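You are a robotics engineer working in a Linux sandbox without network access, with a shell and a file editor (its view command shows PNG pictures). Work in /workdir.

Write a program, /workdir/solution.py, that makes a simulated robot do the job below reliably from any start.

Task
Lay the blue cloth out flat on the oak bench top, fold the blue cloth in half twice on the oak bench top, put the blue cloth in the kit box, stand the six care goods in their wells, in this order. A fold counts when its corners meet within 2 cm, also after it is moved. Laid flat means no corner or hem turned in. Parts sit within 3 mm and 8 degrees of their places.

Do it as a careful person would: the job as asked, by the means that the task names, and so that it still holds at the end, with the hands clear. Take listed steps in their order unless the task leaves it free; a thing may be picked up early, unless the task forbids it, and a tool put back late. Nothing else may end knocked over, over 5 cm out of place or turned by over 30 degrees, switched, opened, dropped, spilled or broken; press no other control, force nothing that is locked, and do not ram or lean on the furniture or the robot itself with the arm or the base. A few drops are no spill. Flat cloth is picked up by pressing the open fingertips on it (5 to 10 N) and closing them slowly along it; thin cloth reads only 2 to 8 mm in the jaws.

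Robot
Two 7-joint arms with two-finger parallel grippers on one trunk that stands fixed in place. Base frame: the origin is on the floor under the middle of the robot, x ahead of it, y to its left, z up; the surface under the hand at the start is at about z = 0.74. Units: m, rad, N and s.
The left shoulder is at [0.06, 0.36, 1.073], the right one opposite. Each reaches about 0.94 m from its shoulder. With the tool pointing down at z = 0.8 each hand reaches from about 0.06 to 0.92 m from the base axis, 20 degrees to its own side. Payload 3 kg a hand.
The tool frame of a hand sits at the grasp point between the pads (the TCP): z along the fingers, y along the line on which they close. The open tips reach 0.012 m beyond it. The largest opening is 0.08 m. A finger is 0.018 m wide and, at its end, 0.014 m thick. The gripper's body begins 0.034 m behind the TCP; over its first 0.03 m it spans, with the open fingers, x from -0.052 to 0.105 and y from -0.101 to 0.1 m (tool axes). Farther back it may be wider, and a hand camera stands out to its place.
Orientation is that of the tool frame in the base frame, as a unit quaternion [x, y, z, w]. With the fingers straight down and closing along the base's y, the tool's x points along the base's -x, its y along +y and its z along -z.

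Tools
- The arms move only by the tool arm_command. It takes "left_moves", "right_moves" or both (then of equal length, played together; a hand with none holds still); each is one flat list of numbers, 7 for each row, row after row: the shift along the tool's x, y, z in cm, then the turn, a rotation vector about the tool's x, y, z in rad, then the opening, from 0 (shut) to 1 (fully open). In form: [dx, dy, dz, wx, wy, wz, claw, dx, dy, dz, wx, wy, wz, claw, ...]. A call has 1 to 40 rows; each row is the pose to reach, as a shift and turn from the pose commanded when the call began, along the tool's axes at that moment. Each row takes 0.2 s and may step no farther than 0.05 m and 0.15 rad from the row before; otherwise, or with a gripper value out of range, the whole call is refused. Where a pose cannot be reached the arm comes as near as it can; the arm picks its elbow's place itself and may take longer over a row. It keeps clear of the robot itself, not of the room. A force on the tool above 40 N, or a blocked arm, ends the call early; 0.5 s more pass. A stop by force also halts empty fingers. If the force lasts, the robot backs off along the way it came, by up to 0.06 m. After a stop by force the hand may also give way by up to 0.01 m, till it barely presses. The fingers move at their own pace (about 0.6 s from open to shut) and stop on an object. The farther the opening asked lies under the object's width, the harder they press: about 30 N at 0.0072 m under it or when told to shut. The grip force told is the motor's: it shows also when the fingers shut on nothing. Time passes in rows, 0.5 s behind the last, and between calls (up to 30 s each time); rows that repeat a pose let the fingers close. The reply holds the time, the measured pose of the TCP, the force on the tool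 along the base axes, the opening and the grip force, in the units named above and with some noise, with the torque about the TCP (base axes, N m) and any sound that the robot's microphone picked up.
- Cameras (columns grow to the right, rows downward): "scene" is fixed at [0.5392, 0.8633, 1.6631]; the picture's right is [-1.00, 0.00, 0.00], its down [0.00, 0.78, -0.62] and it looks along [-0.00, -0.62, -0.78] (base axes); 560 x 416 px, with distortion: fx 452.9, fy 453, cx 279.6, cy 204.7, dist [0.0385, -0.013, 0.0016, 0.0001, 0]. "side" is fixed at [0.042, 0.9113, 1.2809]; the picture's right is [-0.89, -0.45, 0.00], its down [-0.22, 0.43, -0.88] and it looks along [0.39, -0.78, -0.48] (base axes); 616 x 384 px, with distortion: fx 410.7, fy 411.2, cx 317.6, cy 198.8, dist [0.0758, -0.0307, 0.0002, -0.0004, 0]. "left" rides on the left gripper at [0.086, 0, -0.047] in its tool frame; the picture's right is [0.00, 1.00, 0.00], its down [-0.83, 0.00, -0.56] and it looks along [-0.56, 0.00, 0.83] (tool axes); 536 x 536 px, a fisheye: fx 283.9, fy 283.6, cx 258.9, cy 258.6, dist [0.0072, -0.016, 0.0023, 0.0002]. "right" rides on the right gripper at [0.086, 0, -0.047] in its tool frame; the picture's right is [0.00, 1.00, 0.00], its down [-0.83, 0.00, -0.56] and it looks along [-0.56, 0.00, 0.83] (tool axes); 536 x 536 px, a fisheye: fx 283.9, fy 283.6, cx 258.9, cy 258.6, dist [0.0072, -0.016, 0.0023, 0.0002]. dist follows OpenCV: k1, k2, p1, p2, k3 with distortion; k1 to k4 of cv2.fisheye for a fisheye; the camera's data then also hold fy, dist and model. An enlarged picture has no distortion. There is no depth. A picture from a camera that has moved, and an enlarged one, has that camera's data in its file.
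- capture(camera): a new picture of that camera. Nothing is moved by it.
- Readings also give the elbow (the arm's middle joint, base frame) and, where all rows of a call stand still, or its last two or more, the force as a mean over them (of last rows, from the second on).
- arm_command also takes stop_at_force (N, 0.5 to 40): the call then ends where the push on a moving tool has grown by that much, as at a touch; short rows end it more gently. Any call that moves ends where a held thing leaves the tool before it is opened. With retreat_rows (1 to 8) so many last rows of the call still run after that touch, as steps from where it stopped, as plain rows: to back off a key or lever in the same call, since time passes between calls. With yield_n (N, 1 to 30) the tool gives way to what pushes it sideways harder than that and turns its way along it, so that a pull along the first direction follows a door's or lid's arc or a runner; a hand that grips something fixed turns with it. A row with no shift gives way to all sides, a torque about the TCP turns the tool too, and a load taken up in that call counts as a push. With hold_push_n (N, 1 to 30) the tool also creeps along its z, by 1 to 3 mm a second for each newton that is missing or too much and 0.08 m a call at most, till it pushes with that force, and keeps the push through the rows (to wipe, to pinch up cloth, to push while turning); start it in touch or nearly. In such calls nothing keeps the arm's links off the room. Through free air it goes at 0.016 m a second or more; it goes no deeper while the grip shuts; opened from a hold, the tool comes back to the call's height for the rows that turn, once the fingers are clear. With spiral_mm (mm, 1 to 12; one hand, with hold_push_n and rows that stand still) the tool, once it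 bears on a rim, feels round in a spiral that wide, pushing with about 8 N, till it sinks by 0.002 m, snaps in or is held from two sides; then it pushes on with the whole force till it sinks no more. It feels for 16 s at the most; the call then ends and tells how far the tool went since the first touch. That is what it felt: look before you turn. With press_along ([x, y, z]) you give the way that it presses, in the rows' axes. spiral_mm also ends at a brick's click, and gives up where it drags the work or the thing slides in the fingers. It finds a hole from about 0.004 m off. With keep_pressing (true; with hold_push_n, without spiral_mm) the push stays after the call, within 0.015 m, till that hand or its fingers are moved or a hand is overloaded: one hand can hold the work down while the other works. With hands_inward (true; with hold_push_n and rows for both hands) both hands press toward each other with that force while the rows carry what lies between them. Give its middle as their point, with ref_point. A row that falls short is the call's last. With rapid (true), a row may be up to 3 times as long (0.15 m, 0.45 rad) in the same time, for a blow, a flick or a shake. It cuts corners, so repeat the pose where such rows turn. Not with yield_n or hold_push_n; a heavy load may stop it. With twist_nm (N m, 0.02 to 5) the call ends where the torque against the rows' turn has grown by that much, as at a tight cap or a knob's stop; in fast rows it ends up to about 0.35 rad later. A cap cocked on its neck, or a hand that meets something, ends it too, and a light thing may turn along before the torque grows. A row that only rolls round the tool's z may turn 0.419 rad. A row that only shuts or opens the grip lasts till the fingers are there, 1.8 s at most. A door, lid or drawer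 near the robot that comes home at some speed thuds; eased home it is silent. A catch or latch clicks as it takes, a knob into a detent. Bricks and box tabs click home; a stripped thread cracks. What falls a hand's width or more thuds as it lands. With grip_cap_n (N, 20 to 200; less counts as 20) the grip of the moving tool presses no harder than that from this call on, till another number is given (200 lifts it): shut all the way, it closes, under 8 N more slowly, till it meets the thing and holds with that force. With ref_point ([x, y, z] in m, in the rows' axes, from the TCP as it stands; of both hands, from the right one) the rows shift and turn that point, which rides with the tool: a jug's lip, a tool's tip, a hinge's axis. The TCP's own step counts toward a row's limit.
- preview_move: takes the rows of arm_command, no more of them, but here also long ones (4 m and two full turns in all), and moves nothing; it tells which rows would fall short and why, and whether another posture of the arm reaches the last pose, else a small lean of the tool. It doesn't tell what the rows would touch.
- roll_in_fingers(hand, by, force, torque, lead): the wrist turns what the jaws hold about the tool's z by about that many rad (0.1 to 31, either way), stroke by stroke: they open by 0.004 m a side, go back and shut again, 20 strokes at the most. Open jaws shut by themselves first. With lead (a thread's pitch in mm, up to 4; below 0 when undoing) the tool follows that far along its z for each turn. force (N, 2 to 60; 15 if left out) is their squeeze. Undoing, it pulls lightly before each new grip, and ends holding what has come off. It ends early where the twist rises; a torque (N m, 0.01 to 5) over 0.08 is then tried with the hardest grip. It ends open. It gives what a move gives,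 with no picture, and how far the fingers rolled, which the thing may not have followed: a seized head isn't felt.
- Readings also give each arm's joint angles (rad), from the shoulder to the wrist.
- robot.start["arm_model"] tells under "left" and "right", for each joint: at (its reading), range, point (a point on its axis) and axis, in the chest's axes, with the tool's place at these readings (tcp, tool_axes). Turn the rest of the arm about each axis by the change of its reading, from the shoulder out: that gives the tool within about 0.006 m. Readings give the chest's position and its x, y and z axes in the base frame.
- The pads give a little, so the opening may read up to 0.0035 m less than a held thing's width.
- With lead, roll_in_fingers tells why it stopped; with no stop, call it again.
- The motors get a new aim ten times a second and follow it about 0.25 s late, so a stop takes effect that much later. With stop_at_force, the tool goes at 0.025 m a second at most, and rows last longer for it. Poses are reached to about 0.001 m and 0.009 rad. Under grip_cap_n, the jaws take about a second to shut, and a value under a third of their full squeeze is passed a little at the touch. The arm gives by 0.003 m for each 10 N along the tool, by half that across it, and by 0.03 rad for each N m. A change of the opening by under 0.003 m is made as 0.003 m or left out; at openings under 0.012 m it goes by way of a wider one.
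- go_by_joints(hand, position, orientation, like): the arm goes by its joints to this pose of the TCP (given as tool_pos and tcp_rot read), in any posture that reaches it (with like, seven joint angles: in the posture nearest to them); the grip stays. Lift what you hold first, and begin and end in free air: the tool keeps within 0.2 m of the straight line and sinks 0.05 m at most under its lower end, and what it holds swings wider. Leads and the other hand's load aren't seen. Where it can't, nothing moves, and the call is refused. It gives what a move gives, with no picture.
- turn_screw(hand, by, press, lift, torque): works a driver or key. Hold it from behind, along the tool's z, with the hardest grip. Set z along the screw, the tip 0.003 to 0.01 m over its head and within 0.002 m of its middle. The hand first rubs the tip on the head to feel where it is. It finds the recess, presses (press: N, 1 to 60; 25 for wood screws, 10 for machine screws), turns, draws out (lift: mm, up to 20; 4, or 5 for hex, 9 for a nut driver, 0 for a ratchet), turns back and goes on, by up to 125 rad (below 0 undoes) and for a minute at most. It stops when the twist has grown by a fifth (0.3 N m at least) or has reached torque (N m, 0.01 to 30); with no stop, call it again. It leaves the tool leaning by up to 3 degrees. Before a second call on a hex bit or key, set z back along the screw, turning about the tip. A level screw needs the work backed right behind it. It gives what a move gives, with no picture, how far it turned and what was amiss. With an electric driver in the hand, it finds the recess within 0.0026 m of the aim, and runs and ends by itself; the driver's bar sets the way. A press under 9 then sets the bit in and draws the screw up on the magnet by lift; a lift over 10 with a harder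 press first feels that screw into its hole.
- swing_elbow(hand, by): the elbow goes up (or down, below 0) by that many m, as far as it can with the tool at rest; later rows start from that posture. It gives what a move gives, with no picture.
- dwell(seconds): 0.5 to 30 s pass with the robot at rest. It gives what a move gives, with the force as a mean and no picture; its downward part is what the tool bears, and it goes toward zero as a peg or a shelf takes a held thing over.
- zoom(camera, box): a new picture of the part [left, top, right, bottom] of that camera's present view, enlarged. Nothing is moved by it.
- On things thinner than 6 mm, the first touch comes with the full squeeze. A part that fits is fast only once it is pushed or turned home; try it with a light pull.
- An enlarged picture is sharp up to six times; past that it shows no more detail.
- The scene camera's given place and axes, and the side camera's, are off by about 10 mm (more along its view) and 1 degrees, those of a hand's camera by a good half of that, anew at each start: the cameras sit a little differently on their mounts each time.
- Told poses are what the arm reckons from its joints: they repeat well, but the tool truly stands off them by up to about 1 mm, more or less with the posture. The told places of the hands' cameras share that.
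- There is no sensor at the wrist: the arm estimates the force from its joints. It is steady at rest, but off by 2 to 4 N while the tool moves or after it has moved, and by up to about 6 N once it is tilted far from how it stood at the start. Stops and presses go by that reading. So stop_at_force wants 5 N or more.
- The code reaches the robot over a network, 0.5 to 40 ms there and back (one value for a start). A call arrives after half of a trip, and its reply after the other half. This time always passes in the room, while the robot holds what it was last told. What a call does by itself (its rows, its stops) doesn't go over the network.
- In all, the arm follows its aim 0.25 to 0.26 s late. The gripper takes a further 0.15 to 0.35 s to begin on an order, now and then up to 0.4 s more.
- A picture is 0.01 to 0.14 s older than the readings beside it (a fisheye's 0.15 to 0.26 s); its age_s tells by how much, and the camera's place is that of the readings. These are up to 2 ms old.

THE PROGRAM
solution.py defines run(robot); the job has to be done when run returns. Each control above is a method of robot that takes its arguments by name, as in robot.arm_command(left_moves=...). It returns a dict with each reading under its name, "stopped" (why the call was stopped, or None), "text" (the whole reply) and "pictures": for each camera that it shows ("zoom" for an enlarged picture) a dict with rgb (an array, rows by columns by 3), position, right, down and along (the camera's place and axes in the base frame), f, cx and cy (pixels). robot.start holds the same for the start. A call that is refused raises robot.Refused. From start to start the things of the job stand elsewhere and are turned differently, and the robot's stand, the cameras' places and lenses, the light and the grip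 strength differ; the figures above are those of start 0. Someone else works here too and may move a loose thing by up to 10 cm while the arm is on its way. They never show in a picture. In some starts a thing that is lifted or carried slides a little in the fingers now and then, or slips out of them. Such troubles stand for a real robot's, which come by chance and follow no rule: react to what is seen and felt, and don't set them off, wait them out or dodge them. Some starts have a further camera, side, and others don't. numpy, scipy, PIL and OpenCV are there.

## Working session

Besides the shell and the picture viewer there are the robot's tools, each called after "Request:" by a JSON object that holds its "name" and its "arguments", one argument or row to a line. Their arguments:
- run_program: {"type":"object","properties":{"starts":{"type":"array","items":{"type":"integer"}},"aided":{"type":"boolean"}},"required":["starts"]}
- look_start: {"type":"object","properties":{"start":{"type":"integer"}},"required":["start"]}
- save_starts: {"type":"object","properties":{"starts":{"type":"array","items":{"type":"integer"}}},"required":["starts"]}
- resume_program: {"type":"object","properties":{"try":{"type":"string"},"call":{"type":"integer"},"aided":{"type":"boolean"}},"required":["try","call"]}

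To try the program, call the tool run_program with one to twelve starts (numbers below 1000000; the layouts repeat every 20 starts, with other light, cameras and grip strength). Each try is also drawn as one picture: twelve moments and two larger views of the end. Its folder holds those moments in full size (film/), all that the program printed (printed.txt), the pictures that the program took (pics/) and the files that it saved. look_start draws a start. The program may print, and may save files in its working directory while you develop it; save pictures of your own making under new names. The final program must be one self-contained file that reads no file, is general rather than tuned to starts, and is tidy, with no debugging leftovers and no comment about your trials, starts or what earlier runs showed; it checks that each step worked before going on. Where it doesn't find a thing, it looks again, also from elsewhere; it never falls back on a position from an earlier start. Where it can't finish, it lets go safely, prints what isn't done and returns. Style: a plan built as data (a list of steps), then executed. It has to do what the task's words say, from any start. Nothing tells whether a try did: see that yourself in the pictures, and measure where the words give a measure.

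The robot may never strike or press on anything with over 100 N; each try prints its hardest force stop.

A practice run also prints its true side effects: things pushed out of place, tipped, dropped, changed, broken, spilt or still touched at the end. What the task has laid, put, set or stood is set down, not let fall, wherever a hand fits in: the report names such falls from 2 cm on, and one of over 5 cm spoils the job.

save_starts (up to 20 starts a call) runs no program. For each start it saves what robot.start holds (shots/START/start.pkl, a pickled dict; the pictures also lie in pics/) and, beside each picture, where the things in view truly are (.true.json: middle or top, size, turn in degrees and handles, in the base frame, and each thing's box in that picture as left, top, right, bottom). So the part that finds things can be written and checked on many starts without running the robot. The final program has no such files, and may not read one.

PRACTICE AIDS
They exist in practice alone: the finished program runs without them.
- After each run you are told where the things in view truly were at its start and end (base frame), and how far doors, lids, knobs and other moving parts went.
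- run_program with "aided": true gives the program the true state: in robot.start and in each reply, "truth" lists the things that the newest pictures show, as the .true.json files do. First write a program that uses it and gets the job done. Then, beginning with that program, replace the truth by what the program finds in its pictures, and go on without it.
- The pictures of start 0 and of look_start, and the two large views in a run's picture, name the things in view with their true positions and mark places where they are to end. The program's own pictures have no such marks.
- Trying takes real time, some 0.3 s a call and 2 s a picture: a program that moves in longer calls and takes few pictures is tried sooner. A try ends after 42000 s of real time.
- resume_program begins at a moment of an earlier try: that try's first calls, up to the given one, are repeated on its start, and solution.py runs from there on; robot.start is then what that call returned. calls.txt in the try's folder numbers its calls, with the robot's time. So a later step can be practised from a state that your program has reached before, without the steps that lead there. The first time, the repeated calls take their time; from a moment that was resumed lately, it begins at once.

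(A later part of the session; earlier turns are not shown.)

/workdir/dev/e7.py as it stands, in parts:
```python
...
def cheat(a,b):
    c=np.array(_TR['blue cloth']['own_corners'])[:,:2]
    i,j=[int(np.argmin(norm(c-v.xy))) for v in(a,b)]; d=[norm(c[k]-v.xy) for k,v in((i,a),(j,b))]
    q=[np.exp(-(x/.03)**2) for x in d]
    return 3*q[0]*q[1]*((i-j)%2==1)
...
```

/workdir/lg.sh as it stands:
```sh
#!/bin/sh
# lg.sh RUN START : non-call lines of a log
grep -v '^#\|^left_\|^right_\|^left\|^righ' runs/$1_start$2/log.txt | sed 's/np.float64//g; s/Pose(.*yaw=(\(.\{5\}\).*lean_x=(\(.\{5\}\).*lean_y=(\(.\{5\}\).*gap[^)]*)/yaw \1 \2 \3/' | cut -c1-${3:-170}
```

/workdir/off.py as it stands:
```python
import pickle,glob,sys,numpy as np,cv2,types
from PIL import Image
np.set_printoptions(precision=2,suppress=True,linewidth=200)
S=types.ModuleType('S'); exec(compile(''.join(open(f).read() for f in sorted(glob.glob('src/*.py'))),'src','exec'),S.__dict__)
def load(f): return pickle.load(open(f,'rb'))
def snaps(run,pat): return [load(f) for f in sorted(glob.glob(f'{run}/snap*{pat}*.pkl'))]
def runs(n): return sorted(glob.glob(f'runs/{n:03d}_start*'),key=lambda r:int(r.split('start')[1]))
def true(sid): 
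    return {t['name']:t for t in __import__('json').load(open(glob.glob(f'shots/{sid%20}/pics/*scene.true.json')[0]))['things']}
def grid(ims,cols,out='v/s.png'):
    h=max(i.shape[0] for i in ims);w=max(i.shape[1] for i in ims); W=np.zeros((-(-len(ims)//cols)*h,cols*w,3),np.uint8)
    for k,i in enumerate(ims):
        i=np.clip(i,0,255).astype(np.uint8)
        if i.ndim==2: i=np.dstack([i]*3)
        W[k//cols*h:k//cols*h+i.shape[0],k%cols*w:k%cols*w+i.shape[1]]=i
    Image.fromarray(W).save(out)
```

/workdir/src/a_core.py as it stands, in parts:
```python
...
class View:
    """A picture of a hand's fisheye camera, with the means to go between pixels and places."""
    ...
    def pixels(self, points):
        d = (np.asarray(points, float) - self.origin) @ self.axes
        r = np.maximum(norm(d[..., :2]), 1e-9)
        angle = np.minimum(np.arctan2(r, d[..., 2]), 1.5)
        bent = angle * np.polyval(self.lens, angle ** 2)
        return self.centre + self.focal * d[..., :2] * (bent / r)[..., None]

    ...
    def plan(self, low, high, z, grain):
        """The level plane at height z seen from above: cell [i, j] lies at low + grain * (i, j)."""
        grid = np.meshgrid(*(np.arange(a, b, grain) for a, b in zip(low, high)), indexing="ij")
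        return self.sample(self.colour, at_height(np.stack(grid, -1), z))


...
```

```bash
cd /workdir && ls runs/ && for s in 2 13 16; do echo "== $s"; ./lg.sh 008 $s 220 | grep -v "  pair" | tail -22; done
```

```text
002_start0
003_start0
003_start1
003_start2
003_start3
004_start0
004_start1
004_start11
004_start2
004_start3
004_start4
004_start6
004_start7
004_start9
005_start0
005_start1
005_start2
005_start3
005_start4
005_start5
005_start6
005_start7
006_start0
006_start1
006_start11
006_start12
006_start15
006_start16
006_start17
006_start2
006_start3
006_start5
006_start7
006_start8
007_start12
007_start16
007_start2
007_start4
007_start6
007_start7
007_start8
007_start9
008_start0
008_start1
008_start11
008_start12
008_start13
008_start16
008_start2
008_start3
008_start4
008_start5
008_start7
008_start8
== 2
edges [ 0.241   0.9384 -0.6891  0.5086] bay [ 0.5041 -0.2701] work [0.53 0.08]
aim yellow wax stick aslant [-0.25 -0.25] hue [-5.5 -3.5] true [-0.1441  0.4565] [0.842 0.    0.   ] free 0.049000000000000044 score 0.6471102833747864
SHAPE 0 area 0.237 sides [0.157 0.188] missing 0.0661 open 0.26 top 0.797 d01,12,23,30,02,13 [0.0866 0.0589 0.1611 0.1223 0.1206 0.1029]
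R2 [array([ 0.5732,  0.337 ,  0.758 , -1.7403, -0.    , -0.    ,  0.044 ]), array([0.5246, 0.2186, 0.758 , 0.9264, 0.1802, 0.2398, 0.044 ])]
pinched {'left': 0.0022, 'right': 0.0018}
stretched 0.21080192124361677 [-1.4 -1.5  0.1] [0.6 0.1 1.4]
SHAPE 1 area 0.58 sides [0.2473 0.2676] missing 0.0624 open 0.61 top 0.773 d01,12,23,30,02,13 [0.1849 0.1364 0.2612 0.2708 0.3157 0.2439]
R2 [array([ 0.6615,  0.1703,  0.758 , -2.0512, -0.0693, -0.133 ,  0.044 ]), array([ 0.4515,  0.0976,  0.758 , -0.4674,  0.    , -0.    ,  0.044 ])]
pinched {'left': 0.0022, 'right': 0.0022}
stretched 0.21960036429842278 [-1.7 -0.9 -0.2] [-3.2  2.8  0.8]
SHAPE 2 area 0.838 sides [0.2766 0.2779] missing 0.0133 open 0.89 top 0.762 d01,12,23,30,02,13 [0.2773 0.2767 0.2628 0.2691 0.3868 0.3809]
pinched {'left': 0.0022, 'right': 0.0022}
SHAPE f1 area 0.471 sides [0.153 0.297] missing 0.0181 open 0.49 top 0.768 d01,12,23,30,02,13 [0.0236 0.2807 0.0337 0.2876 0.3022 0.2652]
TROUBLE the right hand fell short
== 13
edges [ 0.4388  1.139  -0.6416  0.5607] bay [ 0.7036 -0.2182] work [0.6138 0.08  ]
aim purple pearl vial aslant [0.25 0.25] hue [-3.75 -2.  ] true [-0.1922 -0.3917] [0.5469 0.     0.    ] free 0.03300000000000003 score 0.6831462383270264
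SHAPE 0 area 0.267 sides [0.1831 0.1978] missing 0.06 open 0.29 top 0.793 d01,12,23,30,02,13 [0.0816 0.0873 0.1978 0.1521 0.151  0.1239]
TOW
pinched {'left': 0.0034}
SHAPE 1 area 0.278 sides [0.1833 0.2133] missing 0.0658 open 0.29 top 0.792 d01,12,23,30,02,13 [0.0909 0.0936 0.2104 0.1458 0.1706 0.129 ]
R2 [array([ 0.6637,  0.1452,  0.758 , -1.9909, -0.    , -0.    ,  0.044 ]), array([ 0.5749, -0.0138,  0.758 , -0.1765,  0.    , -0.    ,  0.044 ])]
pinched {'left': 0.0018, 'right': 0.0022}
stretched 0.22670055138883097 [ 1.9 -2.9 -0.8] [-2.1  3.2 -1.6]
SHAPE 2 area 0.797 sides [0.2679 0.2801] missing 0.0247 open 0.81 top 0.757 d01,12,23,30,02,13 [0.2783 0.1865 0.2636 0.2642 0.3392 0.3605]
R2 [array([ 0.5201,  0.1807,  0.758 , -0.7087,  0.    , -0.    ,  0.044 ]), array([ 0.5558, -0.0549,  0.758 ,  0.95  ,  0.    ,  0.    ,  0.044 ])]
pinched {'left': 0.0022, 'right': 0.0018}
stretched 0.22740019788909596 [ 1.9 -3.2 -0.6] [-2.1  5.9 -1.2]
SHAPE 3 area 0.909 sides [0.2819 0.2858] missing 0.0085 open 0.93 top 0.758 d01,12,23,30,02,13 [0.2744 0.2784 0.2806 0.2758 0.3903 0.3939]
pinched {'left': 0.002, 'right': 0.0023}
SHAPE f1 area 0.468 sides [0.1436 0.2865] missing 0.009 open 0.48 top 0.765 d01,12,23,30,02,13 [0.274  0.015  0.2822 0.0103 0.2732 0.2832]
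TROUBLE the right hand fell short
== 16
edges [ 0.2883  0.9899 -0.7899  0.4097] bay [ 0.5524 -0.3683] work [0.53 0.08]
SHAPE 0 area 0.267 sides [0.18   0.1828] missing 0.0645 open 0.28 top 0.796 d01,12,23,30,02,13 [0.081  0.0531 0.1865 0.1663 0.1219 0.1432]
R2 [array([ 0.6401,  0.2014,  0.758 , -1.5934, -0.    , -0.    ,  0.044 ]), array([0.5805, 0.057 , 0.758 , 0.8608, 0.    , 0.    , 0.044 ])]
pinched {'left': 0.0021, 'right': 0.0084}
stretched 0.2321000215424376 [ 0.4 -2.6 -2.7] [ 1.1  2.6 -1.7]
SHAPE 1 area 0.875 sides [0.278  0.2833] missing 0.0183 open 0.9 top 0.757 d01,12,23,30,02,13 [0.2788 0.2702 0.2791 0.2552 0.3922 0.3736]
R2 [array([ 0.4452,  0.2203,  0.758 , -0.9256,  0.    , -0.    ,  0.044 ]), array([ 0.4268, -0.0193,  0.758 ,  0.6732,  0.    ,  0.    ,  0.044 ])]
pinched {'left': 0.0023, 'right': 0.0021}
stretched 0.22950263615043728 [-0.7 -1.7 -2.1] [0.3 2.4 0.2]
SHAPE 2 area 0.842 sides [0.2735 0.2881] missing 0.0222 open 0.87 top 0.76 d01,12,23,30,02,13 [0.2724 0.2732 0.2741 0.2396 0.3837 0.3644]
R2 [array([ 0.6391, -0.0253,  0.758 , -0.671 ,  0.    , -0.    ,  0.044 ]), array([ 0.4104, -0.0287,  0.758 ,  0.769 ,  0.1078,  0.1043,  0.044 ])]
pinched {'left': 0.0023, 'right': 0.0101}
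stretched 0.2341000213583929 [ 0.2 -2.5 -2.3] [1.7 1.  0.2]
SHAPE 3 area 0.924 sides [0.2818 0.2892] missing 0.0106 open 0.95 top 0.75 d01,12,23,30,02,13 [0.2811 0.277  0.2801 0.28   0.4016 0.3889]
pinched {'left': 0.0021, 'right': 0.0021}
SHAPE f1 area 0.48 sides [0.1449 0.292 ] missing 0.0092 open 0.49 top 0.756 d01,12,23,30,02,13 [0.0092 0.2831 0.0078 0.287  0.2901 0.28  ]
TROUBLE the right hand fell short
```

```bash
cd /workdir && for s in 0 1 3 4 5 7 8 11 12; do echo "== $s"; ./lg.sh 008 $s 200 | grep -v "  pair\|^aim\|^R2\|^edges" | tail -22; done; tail -5 runs/008_start2/log.txt | cut -c1-300
```

```text
== 0
SHAPE 0 area 0.226 sides [0.1638 0.1758] missing 0.056 open 0.24 top 0.799 d01,12,23,30,02,13 [0.0943 0.0493 0.1641 0.1358 0.1159 0.1149]
TOW
pinched {'left': 0.0025}
SHAPE 1 area 0.214 sides [0.1504 0.2001] missing 0.0723 open 0.23 top 0.796 d01,12,23,30,02,13 [0.0875 0.085  0.1823 0.1122 0.1612 0.1039]
pinched {'left': 0.002, 'right': 0.0028}
stretched 0.2529004942660255 [-1.3 -4.3 -0.3] [-1.3  3.9  1.3]
SHAPE 2 area 0.602 sides [0.2675 0.2742] missing 0.0905 open 0.62 top 0.764 d01,12,23,30,02,13 [0.2572 0.0573 0.2655 0.2773 0.2767 0.3023]
pinched {'left': 0.0022, 'right': 0.0028}
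stretched 0.21990020463837684 [-1.3 -2.9 -0.1] [-0.9  3.1  0.7]
SHAPE 3 area 0.838 sides [0.2731 0.2814] missing 0.0159 open 0.87 top 0.765 d01,12,23,30,02,13 [0.2708 0.2752 0.2477 0.277  0.3828 0.3743]
pinched {'left': 0.0022, 'right': 0.0017}
stretched 0.23050425158768764 [-1.9 -2.6 -0.1] [-1.1  3.9  0.6]
SHAPE 4 area 0.803 sides [0.2741 0.281 ] missing 0.0419 open 0.84 top 0.777 d01,12,23,30,02,13 [0.2204 0.2682 0.2755 0.2741 0.343  0.3884]
pinched {'left': 0.0022, 'right': 0.002}
stretched 0.22080274001923075 [ 0.3 -4.7  0.4] [-1.5  4.   0.9]
SHAPE 5 area 0.845 sides [0.2817 0.2834] missing 0.0327 open 0.88 top 0.77 d01,12,23,30,02,13 [0.2392 0.2741 0.2841 0.2821 0.3686 0.3934]
== 1
SHAPE 0 area 0.24 sides [0.166  0.1954] missing 0.0742 open 0.25 top 0.799 d01,12,23,30,02,13 [0.0774 0.0806 0.1796 0.1602 0.1464 0.1275]
pinched {'left': 0.0013, 'right': 0.0029}
stretched 0.1639088161143262 [-0.2 -3.4  0.9] [0.3 5.  0.5]
SHAPE 1 area 0.514 sides [0.2313 0.2476] missing 0.0595 open 0.53 top 0.775 d01,12,23,30,02,13 [0.1433 0.1553 0.1461 0.2159 0.2939 0.131 ]
pinched {'left': 0.0022, 'right': 0.0026}
stretched 0.3240005555550793 [ 0.9 -0.8 -0.9] [-1.7  0.  -0.2]
SHAPE 2 area 0.413 sides [0.1947 0.3551] missing 0.1329 open 0.43 top 0.769 d01,12,23,30,02,13 [0.2485 0.2135 0.2516 0.2793 0.3555 0.05  ]
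pinched {'left': 0.0024, 'right': 0.0018}
stretched 0.2184003663000591 [ 0.1 -0.8  1.7] [-1.5 -0.1  2.5]
SHAPE 3 area 0.647 sides [0.2608 0.2769] missing 0.0555 open 0.68 top 0.769 d01,12,23,30,02,13 [0.2052 0.2174 0.235  0.264  0.37   0.2703]
pinched {'left': 0.0022, 'right': 0.0024}
stretched 0.19910022601694854 [ 0.1 -3.1 -1.3] [-0.6  1.3  0.9]
SHAPE 4 area 0.688 sides [0.2669 0.2705] missing 0.0268 open 0.72 top 0.771 d01,12,23,30,02,13 [0.243  0.2644 0.232  0.2463 0.3671 0.3286]
pinched {'left': 0.0, 'right': 0.0022}
TROUBLE the cloth is not in the fingers
SHAPE 5 area 0.711 sides [0.267  0.2787] missing 0.0285 open 0.75 top 0.767 d01,12,23,30,02,13 [0.2524 0.2595 0.2281 0.2601 0.372  0.3342]
== 3
SHAPE 0 area 0.227 sides [0.1584 0.1993] missing 0.0515 open 0.25 top 0.796 d01,12,23,30,02,13 [0.0839 0.0833 0.1751 0.1704 0.1641 0.1391]
pinched {'left': 0.0024, 'right': 0.0033}
stretched 0.16430304318545047 [ 0.3 -1.5  0.7] [-0.9  5.1 -2.1]
SHAPE 1 area 0.485 sides [0.2401 0.2676] missing 0.1095 open 0.5 top 0.772 d01,12,23,30,02,13 [0.0899 0.224  0.2341 0.1813 0.3011 0.1816]
pinched {'left': 0.0022, 'right': 0.0031}
stretched 0.2943006116201596 [-0.3 -1.7  1. ] [ 0.8  3.5 -0.6]
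SHAPE 2 area 0.393 sides [0.1801 0.3418] missing 0.1202 open 0.42 top 0.765 d01,12,23,30,02,13 [0.1526 0.2263 0.2434 0.2376 0.3331 0.0936]
TROUBLE the left hand fell short
SHAPE 3 area 0.393 sides [0.1786 0.3418] missing 0.1191 open 0.42 top 0.765 d01,12,23,30,02,13 [0.1526 0.2263 0.2434 0.2376 0.3331 0.0936]
TROUBLE the left hand fell short
SHAPE 4 area 0.391 sides [0.1786 0.3418] missing 0.1196 open 0.42 top 0.765 d01,12,23,30,02,13 [0.1526 0.2263 0.2434 0.2376 0.3331 0.0936]
TROUBLE the left hand fell short
SHAPE 5 area 0.393 sides [0.1792 0.3417] missing 0.1193 open 0.42 top 0.765 d01,12,23,30,02,13 [0.1526 0.2263 0.2434 0.2376 0.3331 0.0936]
== 4
SHAPE 0 area 0.284 sides [0.1807 0.2075] missing 0.0809 open 0.29 top 0.792 d01,12,23,30,02,13 [0.0811 0.0723 0.1655 0.1568 0.144  0.1196]
pinched {'left': 0.0022, 'right': 0.0022}
stretched 0.32920388819089 [ 0.4 -5.1 -2.7] [-2.   4.1  0.6]
SHAPE 1 area 0.42 sides [0.1829 0.3776] missing 0.1253 open 0.44 top 0.778 d01,12,23,30,02,13 [0.2006 0.1774 0.2607 0.2318 0.3628 0.12  ]
pinched {'left': 0.0022, 'right': 0.0022}
stretched 0.2340025854558022 [-0.9  1.5 -2.6] [-1.8 -1.3  0. ]
SHAPE 2 area 0.347 sides [0.1446 0.3374] missing 0.1133 open 0.39 top 0.774 d01,12,23,30,02,13 [0.1815 0.2332 0.2025 0.1541 0.351  0.0814]
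pinched {'left': 0.0022, 'right': 0.0004}
TROUBLE the cloth is not in the fingers
SHAPE 3 area 0.344 sides [0.1406 0.3314] missing 0.0997 open 0.39 top 0.776 d01,12,23,30,02,13 [0.1679 0.2293 0.2012 0.1506 0.349  0.0856]
pinched {'left': 0.0022, 'right': 0.0033}
stretched 0.22150273136013468 [-0.5 -1.2 -2.6] [-2.1  0.4 -1.5]
SHAPE 4 area 0.361 sides [0.1423 0.3606] missing 0.1035 open 0.38 top 0.773 d01,12,23,30,02,13 [0.1575 0.2422 0.1828 0.1687 0.3492 0.0863]
pinched {'left': 0.0026, 'right': 0.0019}
stretched 0.21720057550568322 [-0.3 -3.2 -2.5] [-0.9  4.1 -0.3]
SHAPE 5 area 0.593 sides [0.2657 0.2663] missing 0.0736 open 0.61 top 0.775 d01,12,23,30,02,13 [0.2669 0.2591 0.2129 0.1894 0.3468 0.3   ]
== 5
SHAPE 0 area 0.292 sides [0.172  0.2146] missing 0.0523 open 0.32 top 0.793 d01,12,23,30,02,13 [0.095  0.1243 0.2357 0.1639 0.202  0.1311]
TOW
pinched {'left': 0.0028}
SHAPE 1 area 0.262 sides [0.1632 0.2125] missing 0.0676 open 0.29 top 0.786 d01,12,23,30,02,13 [0.0835 0.1332 0.2371 0.1436 0.2008 0.1206]
pinched {'left': 0.0015, 'right': 0.0022}
stretched 0.2411005184565143 [ 1.3 -2.4 -0.7] [1.4 4.  0.5]
SHAPE 2 area 0.649 sides [0.2627 0.2704] missing 0.0542 open 0.67 top 0.769 d01,12,23,30,02,13 [0.2486 0.1805 0.2638 0.2434 0.3521 0.3077]
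pinched {'left': 0.0022, 'right': 0.0019}
stretched 0.22514906173466503 [ 2.2 -2.5  0.1] [ 0.9  4.8 -1. ]
SHAPE 3 area 0.783 sides [0.2566 0.2783] missing 0.0185 open 0.83 top 0.763 d01,12,23,30,02,13 [0.2831 0.2125 0.2741 0.2394 0.3611 0.3558]
pinched {'left': 0.0022, 'right': 0.0022}
stretched 0.22360807230509364 [ 0.6 -1.5 -0.6] [2.7 5.1 0.3]
SHAPE 4 area 0.778 sides [0.2656 0.283 ] missing 0.0235 open 0.81 top 0.761 d01,12,23,30,02,13 [0.2635 0.2006 0.2754 0.2597 0.3565 0.3492]
pinched {'left': 0.0022, 'right': 0.0025}
stretched 0.21940275750318186 [ 1.1 -1.4  0.5] [ 1.8  4.5 -0.9]
SHAPE 5 area 0.781 sides [0.265 0.287] missing 0.0254 open 0.82 top 0.765 d01,12,23,30,02,13 [0.2566 0.2213 0.2757 0.2602 0.3595 0.3565]
== 7
SHAPE 0 area 0.273 sides [0.1683 0.2157] missing 0.0757 open 0.3 top 0.795 d01,12,23,30,02,13 [0.0906 0.1273 0.1972 0.1643 0.2054 0.1115]
pinched {'left': 0.0017, 'right': 0.0022}
stretched 0.21940056973490293 [ 0.6 -4.7  0.5] [0.4 4.7 0.2]
SHAPE 1 area 0.635 sides [0.2216 0.2778] missing 0.0382 open 0.66 top 0.774 d01,12,23,30,02,13 [0.1338 0.2741 0.2265 0.2032 0.2719 0.3084]
pinched {'left': 0.0018, 'right': 0.0022}
stretched 0.21600113425628115 [ 1.4 -2.3  1.8] [ 0.3  2.3 -0.5]
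SHAPE 2 area 0.781 sides [0.2741 0.2806] missing 0.0424 open 0.81 top 0.763 d01,12,23,30,02,13 [0.236  0.2722 0.2324 0.2623 0.3647 0.3456]
pinched {'left': 0.0016, 'right': 0.0022}
stretched 0.21290528410539747 [-0.4 -2.9  0.2] [0.  4.2 0.9]
SHAPE 3 area 0.756 sides [0.2712 0.28  ] missing 0.0393 open 0.79 top 0.779 d01,12,23,30,02,13 [0.2791 0.2737 0.1971 0.2438 0.3732 0.3212]
pinched {'left': 0.0024, 'right': 0.0022}
TROUBLE stopped on the way: stopped in row 2 (right hand): the arm was blocked (forearm on the other arm); the commanded pose is now the measured one
TROUBLE stopped on the way: stopped in row 2 (left hand): the arm was blocked (hand on the other arm); the commanded pose is now the measured one
TROUBLE stopped on the way: stopped in row 1 (left hand): the arm was blocked (arm near the other arm); the commanded pose is now the measured one
== 8
TROUBLE the yellow wax stick did not leave the fingers
TROUBLE stopped on the way: stopped in row 4 (right hand): the force on the tool passed its limit at 55 N (the readings are from after the stop); the commanded pose is now the measured one
TROUBLE the teal wash bottle was not where it had been seen
SHAPE 0 area 0.278 sides [0.178  0.1978] missing 0.0547 open 0.29 top 0.79 d01,12,23,30,02,13 [0.0855 0.0713 0.1806 0.1397 0.1438 0.1206]
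TOW
pinched {'left': 0.0036}
SHAPE 1 area 0.22 sides [0.1505 0.204 ] missing 0.0612 open 0.24 top 0.795 d01,12,23,30,02,13 [0.0868 0.087  0.1635 0.1029 0.1636 0.0845]
TROUBLE the right hand fell short
SHAPE 2 area 0.222 sides [0.1506 0.2052] missing 0.061 open 0.24 top 0.794 d01,12,23,30,02,13 [0.0895 0.0856 0.1658 0.1051 0.1642 0.0875]
TROUBLE stopped on the way: stopped in row 15 (right hand): the force on the tool passed its limit at 130 N (the readings are from after the stop); the commanded pose is now the measured one
SHAPE 3 area 0.214 sides [0.1507 0.2017] missing 0.061 open 0.24 top 0.793 d01,12,23,30,02,13 [0.0895 0.0842 0.1647 0.1051 0.1628 0.0875]
pinched {'left': 0.0018, 'right': 0.0024}
stretched 0.21780057392027233 [-0.5 -1.6 -0.2] [-1.   4.8 -0.6]
SHAPE 4 area 0.432 sides [0.225  0.2687] missing 0.1004 open 0.45 top 0.774 d01,12,23,30,02,13 [0.1556 0.1101 0.2591 0.2683 0.2523 0.1934]
pinched {'left': 0.002, 'right': 0.0022}
stretched 0.20860021572376192 [0.3 0.7 0.4] [ 0.7  2.7 -1.7]
SHAPE 5 area 0.665 sides [0.266 0.269] missing 0.043 open 0.69 top 0.774 d01,12,23,30,02,13 [0.2657 0.2251 0.2229 0.2636 0.3329 0.3541]
== 11
SHAPE 0 area 0.292 sides [0.168  0.2343] missing 0.0701 open 0.31 top 0.799 d01,12,23,30,02,13 [0.0831 0.1444 0.2021 0.1704 0.2127 0.1128]
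pinched {'left': 0.0026, 'right': 0.0019}
stretched 0.3478000575043081 [ 2.5 -3.4 -0.4] [1.6 4.6 0.2]
SHAPE 1 area 0.411 sides [0.1819 0.3594] missing 0.1163 open 0.44 top 0.769 d01,12,23,30,02,13 [0.2114 0.1948 0.2032 0.2421 0.3454 0.0377]
pinched {'left': 0.0026, 'right': 0.0019}
stretched 0.22580179361555125 [ 1.9 -3.2 -1.6] [2.  5.1 1.3]
SHAPE 2 area 0.731 sides [0.267  0.2719] missing 0.0591 open 0.77 top 0.764 d01,12,23,30,02,13 [0.1543 0.2564 0.2721 0.2594 0.3475 0.3094]
TROUBLE the left hand fell short
SHAPE 3 area 0.732 sides [0.2675 0.2725] missing 0.0587 open 0.77 top 0.764 d01,12,23,30,02,13 [0.1543 0.2564 0.2721 0.2594 0.3475 0.3094]
pinched {'left': 0.0022, 'right': 0.0022}
stretched 0.22230811950983706 [ 0.8 -3.1 -0.1] [1.4 2.5 2.8]
SHAPE 4 area 0.768 sides [0.2702 0.2748] missing 0.0617 open 0.81 top 0.769 d01,12,23,30,02,13 [0.2225 0.2471 0.2681 0.1866 0.3129 0.3362]
pinched {'left': 0.0022, 'right': 0.0026}
stretched 0.20510009751338493 [ 0.2 -3.9 -1. ] [0.7 1.8 0.2]
SHAPE 5 area 0.787 sides [0.2713 0.2819] missing 0.0247 open 0.83 top 0.769 d01,12,23,30,02,13 [0.2499 0.2369 0.2642 0.2496 0.3787 0.3268]
== 12
SHAPE 0 area 0.303 sides [0.1857 0.2015] missing 0.067 open 0.32 top 0.799 d01,12,23,30,02,13 [0.0808 0.0682 0.1882 0.1663 0.1315 0.134 ]
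TOW
pinched {'left': 0.0022}
SHAPE 1 area 0.264 sides [0.1475 0.2155] missing 0.0559 open 0.28 top 0.792 d01,12,23,30,02,13 [0.0608 0.1163 0.1684 0.1099 0.1736 0.1005]
pinched {'left': 0.0019, 'right': 0.0}
TROUBLE the cloth is not in the fingers
SHAPE 2 area 0.263 sides [0.1526 0.2146] missing 0.0629 open 0.28 top 0.79 d01,12,23,30,02,13 [0.0597 0.1142 0.1709 0.115  0.1716 0.1072]
TROUBLE stopped on the way: stopped in row 2 (left hand): the arm was blocked (arm near the other arm); the commanded pose is now the measured one
SHAPE 3 area 0.268 sides [0.1508 0.2133] missing 0.0636 open 0.29 top 0.788 d01,12,23,30,02,13 [0.0627 0.1091 0.1715 0.1125 0.169  0.1061]
pinched {'left': 0.0022, 'right': 0.0019}
stretched 0.24780000000000002 [ 2.8 -5.   1. ] [-0.4  3.3 -1.2]
SHAPE 4 area 0.782 sides [0.2654 0.2941] missing 0.0324 open 0.81 top 0.77 d01,12,23,30,02,13 [0.266  0.2581 0.2658 0.2203 0.376  0.3372]
pinched {'left': 0.0022, 'right': 0.0019}
stretched 0.22880314683150665 [ 1.4 -3.1  1.1] [1.2 2.9 0.4]
SHAPE 5 area 0.854 sides [0.2746 0.2803] missing 0.0148 open 0.88 top 0.763 d01,12,23,30,02,13 [0.2772 0.2627 0.2591 0.2492 0.3748 0.3656]
#83 snap35 left see_f1 ([[0.549, -0.077, 0.741], [0.556, -0.055, 0.746], [0.537, 0.225, 0.741], [0.567, 0.21, 0.744]], 0.49, 0.768)
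#84 snap36 right see_f1 ([[0.549, -0.077, 0.741], [0.556, -0.055, 0.746], [0.537, 0.225, 0.741], [0.567, 0.21, 0.744]], 0.49, 0.768)
SHAPE f1 area 0.471 sides [0.153 0.297] missing 0.0181 open 0.49 top 0.768 d01,12,23,30,02,13 [0.0236 0.2807 0.0337 0.2876 0.3022 0.2652]
#85  n=19  real=755 clk=135.6 R=[0.472, -0.1358, 0.9398, 2.3817, -0.0037, 0.0015] F=[-1.7, -1.0, 1.0] o=0.0799 g=0.0
TROUBLE the right hand fell short
```

```bash
cd /workdir && for s in 2 13 16; do ls runs/008_start$s | grep snap | tr '\n' ' ' | sed 's/.pkl//g; s/snap0//g'; echo; done; grep -h STOP runs/008_start{1,8,11}/log.txt | grep -v "stop_at_force" | cut -c1-500; cat runs/008_start8/printed.txt
```

```text
01_survey_left 02_survey_right 03_survey_left 04_survey_right 05_survey_left 06_survey_right 07_survey_left 08_survey_right 09_survey_right 10_survey_right 11_survey_right 12_survey_right 13_survey_right 14_aside_right 15_aside_right 16_aside_right 17_aside_right 18_see0_left 19_see0_right 20_see0_left 21_see0_right 22_op0_left 23_op0_right 24_op0_scene 25_see1_left 26_see1_right 27_op1_left 28_op1_right 29_op1_scene 30_see2_left 31_see2_right 32_f1_left 33_f1_right 34_f1_scene 35_see_f1_left 36_see_f1_right 
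01_survey_left 02_survey_right 03_survey_left 04_survey_right 05_survey_left 06_survey_right 07_survey_left 08_survey_right 09_survey_right 10_survey_right 11_survey_right 12_survey_right 13_aside_right 14_aside_right 15_aside_right 16_aside_right 17_see0_left 18_see0_right 19_see0_left 20_see0_right 21_op0_left 22_see1_left 23_see1_right 24_op1_left 25_op1_right 26_op1_scene 27_see2_left 28_see2_right 29_op2_left 30_op2_right 31_op2_scene 32_see3_left 33_see3_right 34_f1_left 35_f1_right 36_f1_scene 37_see_f1_left 38_see_f1_right 
01_survey_left 02_survey_right 03_survey_left 04_survey_right 05_survey_left 06_survey_right 07_survey_left 08_survey_right 09_survey_right 10_survey_right 11_survey_right 12_survey_right 13_see0_left 14_see0_right 15_op0_left 16_op0_right 17_op0_scene 18_see1_left 19_see1_right 20_op1_left 21_op1_right 22_op1_scene 23_see2_left 24_see2_right 25_op2_left 26_op2_right 27_op2_scene 28_see3_left 29_see3_right 30_f1_left 31_f1_right 32_f1_scene 33_see_f1_left 34_see_f1_right 
#71  n=16 {'hold_push_n': 7} real=543 clk=115.0 L=[0.4307, 0.2677, 0.7521, -1.1605, 0.0, 0.0] F=[1.1, 0.0, 2.1] o=0.0152 g=0.3 R=[0.5774, 0.1152, 0.7547, 3.0796, 0.0019, -0.0021] F=[-2.1, -1.9, 2.3] o=0.015 g=0.5 STOP stopped in row 9 (left hand): the force on the tool passed its limit at 40 N (the readings are from after the stop); the commanded pose is now the measured one
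#44  n=6  real=185 clk=58.2 R=[0.2689, 0.0779, 0.8188, 1.2082, -0.0125, 0.0181] F=[-0.1, 0.8, -0.2] o=0.0468 g=0.0 STOP stopped in row 4 (right hand): the force on the tool passed its limit at 55 N (the readings are from after the stop); the commanded pose is now the measured one
#84  n=15  real=486 clk=106.2 L=[0.5239, 0.2291, 0.779, -1.0194, -0.008, 0.0022] F=[-0.8, 2.4, -0.9] o=0.0438 g=0.0 R=[0.5614, 0.0994, 0.7788, 1.5136, 0.0186, 0.3019] F=[-0.4, 0.2, -1.2] o=0.0438 g=0.0 STOP stopped in row 15 (right hand): the force on the tool passed its limit at 130 N (the readings are from after the stop); the commanded pose is now the measured one
#40  n=16 {'hold_push_n': 7} real=159 clk=59.6 L=[0.4674, 0.2231, 0.7521, -1.4463, -0.0028, -0.0002] F=[1.8, 1.1, 0.7] o=0.0246 g=0.2 R=[0.5589, 0.0587, 0.754, 1.2354, 0.0023, -0.0033] F=[2.2, 0.0, 2.7] o=0.0256 g=0.1 STOP stopped in row 7 (left hand): the force on the tool passed its limit at 42 N (the readings are from after the stop); the commanded pose is now the measured one
```

```bash
cd /workdir && cat > t12.py <<'EOF'
from off import *
# t12.py cols run/start:tag,tag ...  -> for each: top plan crop (left) + oblique crop (right cam)
cols=int(sys.argv[1]); ims=[]
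for a in sys.argv[2:]:
    r,tags=a.split(':')
    for tag in tags.split(','):
        for cam in ('left','right'):
            fs=sorted(glob.glob(f'runs/{r.replace("/","_start")}/snap*_{tag}_{cam}.pkl'))
            if not fs: continue
            d=load(fs[-1]); v=S.View(d['pic'],d['mount'])
            if cam=='left':
                c=np.array(d['cloth']['own_corners']); m=c[:,:2].mean(0)
                p=v.plan(m-.19,m+.19,.742,.001)[::-1,::-1]
                p=np.ascontiguousarray(np.clip(p*1.25,0,255).astype(np.uint8))
                for k,q in enumerate(c):
                    u=(int(380-(q[1]-m[1]+.19)*1000),int(380-(q[0]-m[0]+.19)*1000)); cv2.circle(p,u,3,(255,0,0),-1); cv2.putText(p,f'{k}:{(q[2]-.74)*1000:.0f}',(min(u[0]+4,330),u[1]-4),0,.42,(255,255,0),1)
                cv2.putText(p,f'{r}:{tag} {d["cloth"]["lies_open"]}',(4,14),0,.45,(255,255,255),1); ims.append(p)
            else:
                uv=v.pixels(np.r_[m,.745]); x0,y0=np.clip(np.int32(uv-120),0,536-240)
                im=np.clip(v.colour[y0:y0+240,x0:x0+240]*1.25,0,255); ims.append(cv2.resize(im,(380,380),interpolation=cv2.INTER_CUBIC))
grid(ims,cols)
EOF
python3 t12.py 4 008/0:see3,see4,see5 008/5:see3,see4,see5 008/16:see1,see2
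```

```text
(no output)
```

View /workdir/v/s.png

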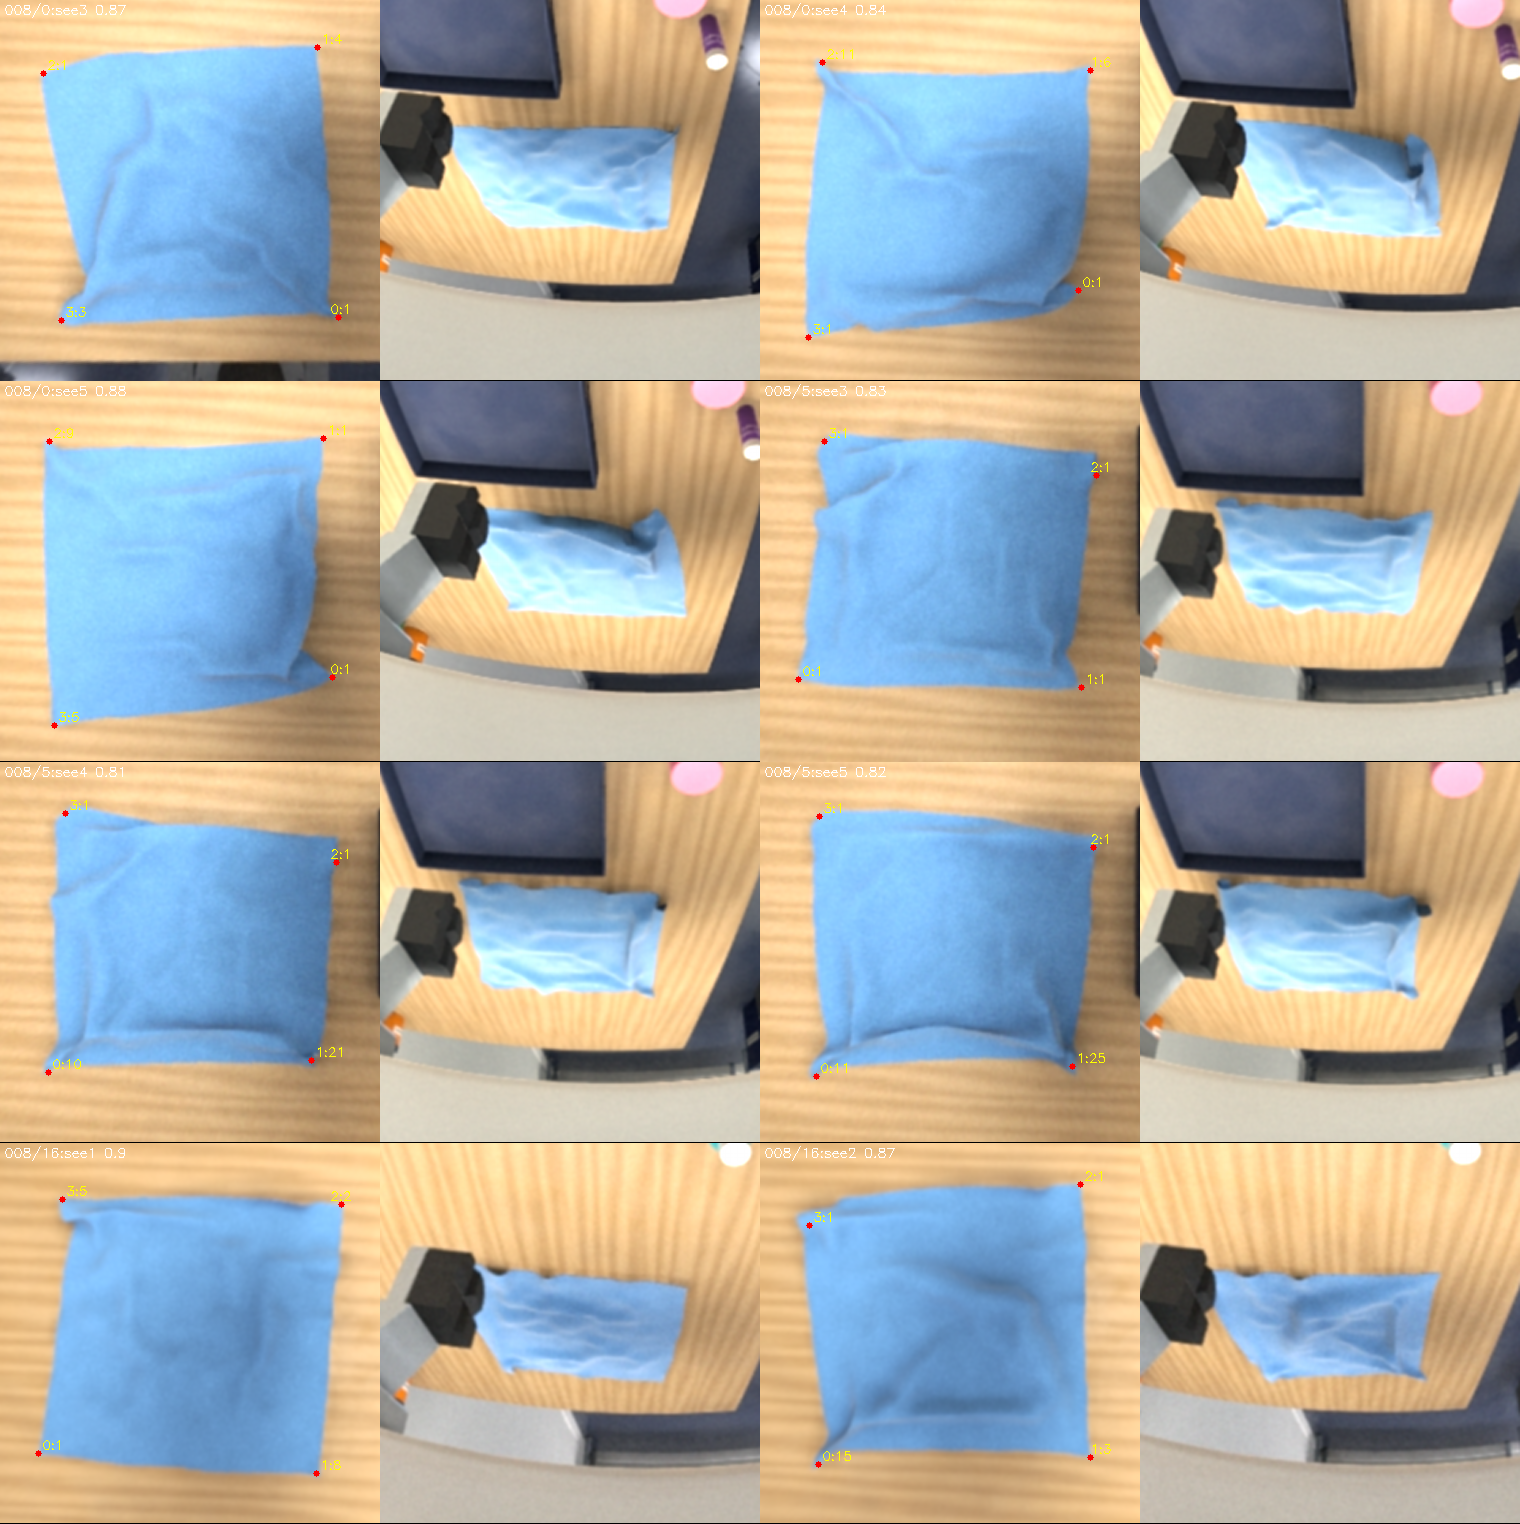

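```bash
cd /workdir && sed -n '/^#2[5-9] /,/^#5[0-2] /p' runs/008_start8/log.txt | cut -c1-210 | grep -v "snap" | head -40; echo ...; grep -n -A14 "SHAPE 1 " runs/008_start8/log.txt | grep -v "  pair" | cut -c1-330; grep -B3 "130 N" runs/008_start8/log.txt | head -4| cut -c1-330; ls runs/008_start8 | grep snap | tr '\n' ' ' | sed 's/.pkl//g; s/snap0//g'
```

```text
#26  n=5  real=104 clk=35.8 R=[0.3045, -0.0027, 0.7803, 1.2526, -0.0028, 0.0004] F=[-2.1, 1.7, -1.2] o=0.036 g=0.0
#27  n=1  real=107 clk=36.9 R=[0.3045, -0.0027, 0.7808, 1.2526, -0.0028, 0.0004] F=[-1.1, 0.8, -1.1] o=0.0198 g=44.3
#28  n=4  real=112 clk=38.2 R=[0.3043, -0.0025, 0.8998, 1.2526, -0.0016, -0.0012] F=[-1.3, 0.5, -1.3] o=0.0198 g=44.1
#29  n=11  real=123 clk=41.7 R=[0.5085, -0.3873, 0.8996, 0.022, -0.0041, 0.006] F=[-0.7, 0.8, -0.9] o=0.0198 g=43.7
#30  n=4  real=130 clk=43.8 R=[0.509, -0.3905, 0.796, 0.022, 0.002, -0.002] F=[0.1, 1.9, -1.8] o=0.0198 g=43.7
#31  n=1  real=133 clk=44.5 R=[0.5072, -0.3884, 0.7961, 0.022, 0.002, -0.002] F=[0.2, -0.1, -1.1] o=0.0198 g=44.1
#32  n=8 {'stop_at_force': 6} real=140 clk=46.8 R=[0.5089, -0.3888, 0.7806, 0.022, 0.002, -0.002] F=[-1.0, 0.6, 0.5] o=0.0198 g=43.9 STOP stopped in row 8 (right hand): the force on the tool changed by as much 
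#33  n=1  real=143 clk=47.7 R=[0.5089, -0.3888, 0.7805, 0.022, 0.002, -0.002] F=[-1.0, 0.6, 0.5] o=0.0358 g=0.1
#34  n=4  real=147 clk=49.0 R=[0.5088, -0.3889, 0.8997, 0.022, 0.002, -0.002] F=[-1.2, 0.6, -0.5] o=0.0358 g=0.0
#36  n=1  real=152 clk=50.2 R=[0.5086, -0.3887, 0.9, 0.022, 0.004, -0.002] F=[-1.7, 0.3, -1.3] o=0.0198 g=43.6
TROUBLE the yellow wax stick did not leave the fingers
#37  n=1  real=154 clk=50.9 R=[0.5086, -0.3887, 0.9, 0.022, 0.004, -0.002] F=[-1.7, 0.3, -1.3] o=0.0198 g=44.5
#38  n=14  real=167 clk=54.4 R=[0.2692, 0.0717, 0.9003, 1.2082, -0.0061, -0.0018] F=[-0.6, 1.0, -0.9] o=0.0468 g=0.1
#40  n=3  real=173 clk=55.6 R=[0.2977, 0.1415, 0.8798, 1.1954, 0.0061, 0.0017] F=[-0.3, 0.3, 0.4] o=0.0468 g=0.1
aim teal wash bottle aslant [-1.5 -8. ] hue [-0.5  -4.75] true [ 0.8263 -1.801 ] [1.2036 0.     0.    ] free 0.049000000000000044 score 0.8068283200263977
#42  n=3  real=179 clk=56.8 R=[0.2681, 0.071, 0.8346, 1.2038, -0.0011, 0.0016] F=[-1.8, 1.4, -0.2] o=0.0468 g=0.0
#44  n=6  real=185 clk=58.2 R=[0.2689, 0.0779, 0.8188, 1.2082, -0.0125, 0.0181] F=[-0.1, 0.8, -0.2] o=0.0468 g=0.0 STOP stopped in row 4 (right hand): the force on the tool passed its limit at 55 N (the reading
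TROUBLE stopped on the way: stopped in row 4 (right hand): the force on the tool passed its limit at 55 N (the readings are from after the stop); the commanded pose is now the measured one
#45  n=2  real=188 clk=59.1 R=[0.269, 0.0783, 0.9017, 1.2082, -0.0081, 0.0187] F=[0.1, 0.8, 0.2] o=0.0468 g=0.1
#46  n=4  real=193 clk=60.6 R=[0.2677, 0.0708, 0.8999, 1.2098, -0.0056, 0.001] F=[-1.0, 1.1, -0.3] o=0.0468 g=0.0
#48  n=3  real=199 clk=61.8 R=[0.2942, 0.1406, 0.8792, 1.201, 0.0044, 0.0006] F=[-0.8, 0.7, -0.4] o=0.0468 g=0.0
aim teal wash bottle aslant [-1.5  -8.25] hue [-1.5  -5.25] true [ 0.5811 -2.6345] [1.2061 0.     0.    ] free 0.049000000000000044 score 0.8211291432380676
#50  n=3  real=205 clk=63.2 R=[0.2663, 0.068, 0.8344, 1.2082, -0.0028, 0.0005] F=[-0.9, 1.7, 0.2] o=0.0468 g=0.1
...
101:SHAPE 1 area 0.22 sides [0.1505 0.204 ] missing 0.0612 open 0.24 top 0.795 d01,12,23,30,02,13 [0.0868 0.087  0.1635 0.1029 0.1636 0.0845]
103-R2 [array([ 0.5243,  0.2258,  0.758 , -1.0918,  0.    , -0.    ,  0.044 ]), array([ 0.5717,  0.0924,  0.758 ,  1.9588, -0.    ,  0.    ,  0.044 ])]
104-#80  n=15  real=444 clk=98.4 L=[0.5238, 0.2254, 0.7581, -1.0956, 0.0004, 0.0045] F=[-2.2, 1.4, 0.6] o=0.0438 g=0.1 R=[0.5799, 0.0973, 0.7779, 1.9567, 0.04, 0.0165] F=[8.1, 4.0, 33.5] o=0.045 g=5.4
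105-TROUBLE the right hand fell short
106-#81  n=15  real=462 clk=102.1 L=[0.5317, 0.0973, 1.0607, -1.5635, -0.0002, 0.4464] F=[0.1, 1.1, -1.1] o=0.0798 g=0.0 R=[0.4511, -0.2687, 0.9708, 1.5765, -0.0395, -0.0227] F=[-1.0, 0.7, -0.1] o=0.0798 g=0.0
107-#82 snap36 left see2 ([[0.421, 0.198, 0.749], [0.503, 0.163, 0.741], [0.542, 0.087, 0.746], [0.512, 0.25, 0.741]], 0.24, 0.794)
108-#83 snap37 right see2 ([[0.421, 0.198, 0.749], [0.503, 0.163, 0.741], [0.542, 0.087, 0.746], [0.512, 0.25, 0.741]], 0.24, 0.794)
109-SHAPE 2 area 0.222 sides [0.1506 0.2052] missing 0.061 open 0.24 top 0.794 d01,12,23,30,02,13 [0.0895 0.0856 0.1658 0.1051 0.1642 0.0875]
111-R2 [array([ 0.524 ,  0.2281,  0.758 , -1.0189,  0.    , -0.    ,  0.044 ]), array([0.56  , 0.0995, 0.758 , 1.5194, 0.0154, 0.2996, 0.044 ])]
112-#84  n=15  real=486 clk=106.2 L=[0.5239, 0.2291, 0.779, -1.0194, -0.008, 0.0022] F=[-0.8, 2.4, -0.9] o=0.0438 g=0.0 R=[0.5614, 0.0994, 0.7788, 1.5136, 0.0186, 0.3019] F=[-0.4, 0.2, -1.2] o=0.0438 g=0.0 STOP stopped in row 15 (right hand): the force on the tool passed its limit at 130 N (the readings are from after the stop);
113-TROUBLE stopped on the way: stopped in row 15 (right hand): the force on the tool passed its limit at 130 N (the readings are from after the stop); the commanded pose is now the measured one
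114-#85  n=14  real=518 clk=109.7 L=[0.5286, 0.0955, 1.0617, -1.5664, -0.0024, 0.4464] F=[-1.1, 1.1, 1.3] o=0.0798 g=0.1 R=[0.4507, -0.2664, 0.9833, 1.568, -0.0028, 0.0057] F=[-2.0, 0.2, -0.7] o=0.0798 g=0.0
115-#86 snap38 left see3 ([[0.421, 0.198, 0.749], [0.503, 0.163, 0.741], [0.541, 0.088, 0.746], [0.512, 0.25, 0.741]], 0.24, 0.793)
SHAPE 2 area 0.222 sides [0.1506 0.2052] missing 0.061 open 0.24 top 0.794 d01,12,23,30,02,13 [0.0895 0.0856 0.1658 0.1051 0.1642 0.0875]
  pair 5.06 [0.5124 0.2469] [0.5449 0.0863] 0.62 0.0 0.7
R2 [array([ 0.524 ,  0.2281,  0.758 , -1.0189,  0.    , -0.    ,  0.044 ]), array([0.56  , 0.0995, 0.758 , 1.5194, 0.0154, 0.2996, 0.044 ])]
#84  n=15  real=486 clk=106.2 L=[0.5239, 0.2291, 0.779, -1.0194, -0.008, 0.0022] F=[-0.8, 2.4, -0.9] o=0.0438 g=0.0 R=[0.5614, 0.0994, 0.7788, 1.5136, 0.0186, 0.3019] F=[-0.4, 0.2, -1.2] o=0.0438 g=0.0 STOP stopped in row 15 (right hand): the force on the tool passed its limit at 130 N (the readings are from after the stop); the
01_survey_left 02_survey_right 03_survey_left 04_survey_right 05_survey_left 06_survey_right 07_survey_left 08_survey_right 09_survey_right 10_survey_right 11_survey_right 12_survey_right 13_aside_right 14_aside_right 15_aside_right 16_aside_right 17_aside_right 18_aside_right 19_aside_right 20_aside_right 21_aside_right 22_aside_right 23_aside_right 24_aside_right 25_aside_right 26_aside_right 27_aside_right 28_aside_right 29_see0_left 30_see0_right 31_see0_left 32_see0_right 33_op0_left 34_see1_left 35_see1_right 36_see2_left 37_see2_right 38_see3_left 39_see3_right 40_op3_left 41_op3_right 42_op3_scene 43_see4_left 44_see4_right 45_op4_left 46_op4_right 47_op4_scene 48_see5_left 49_see5_right 
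```

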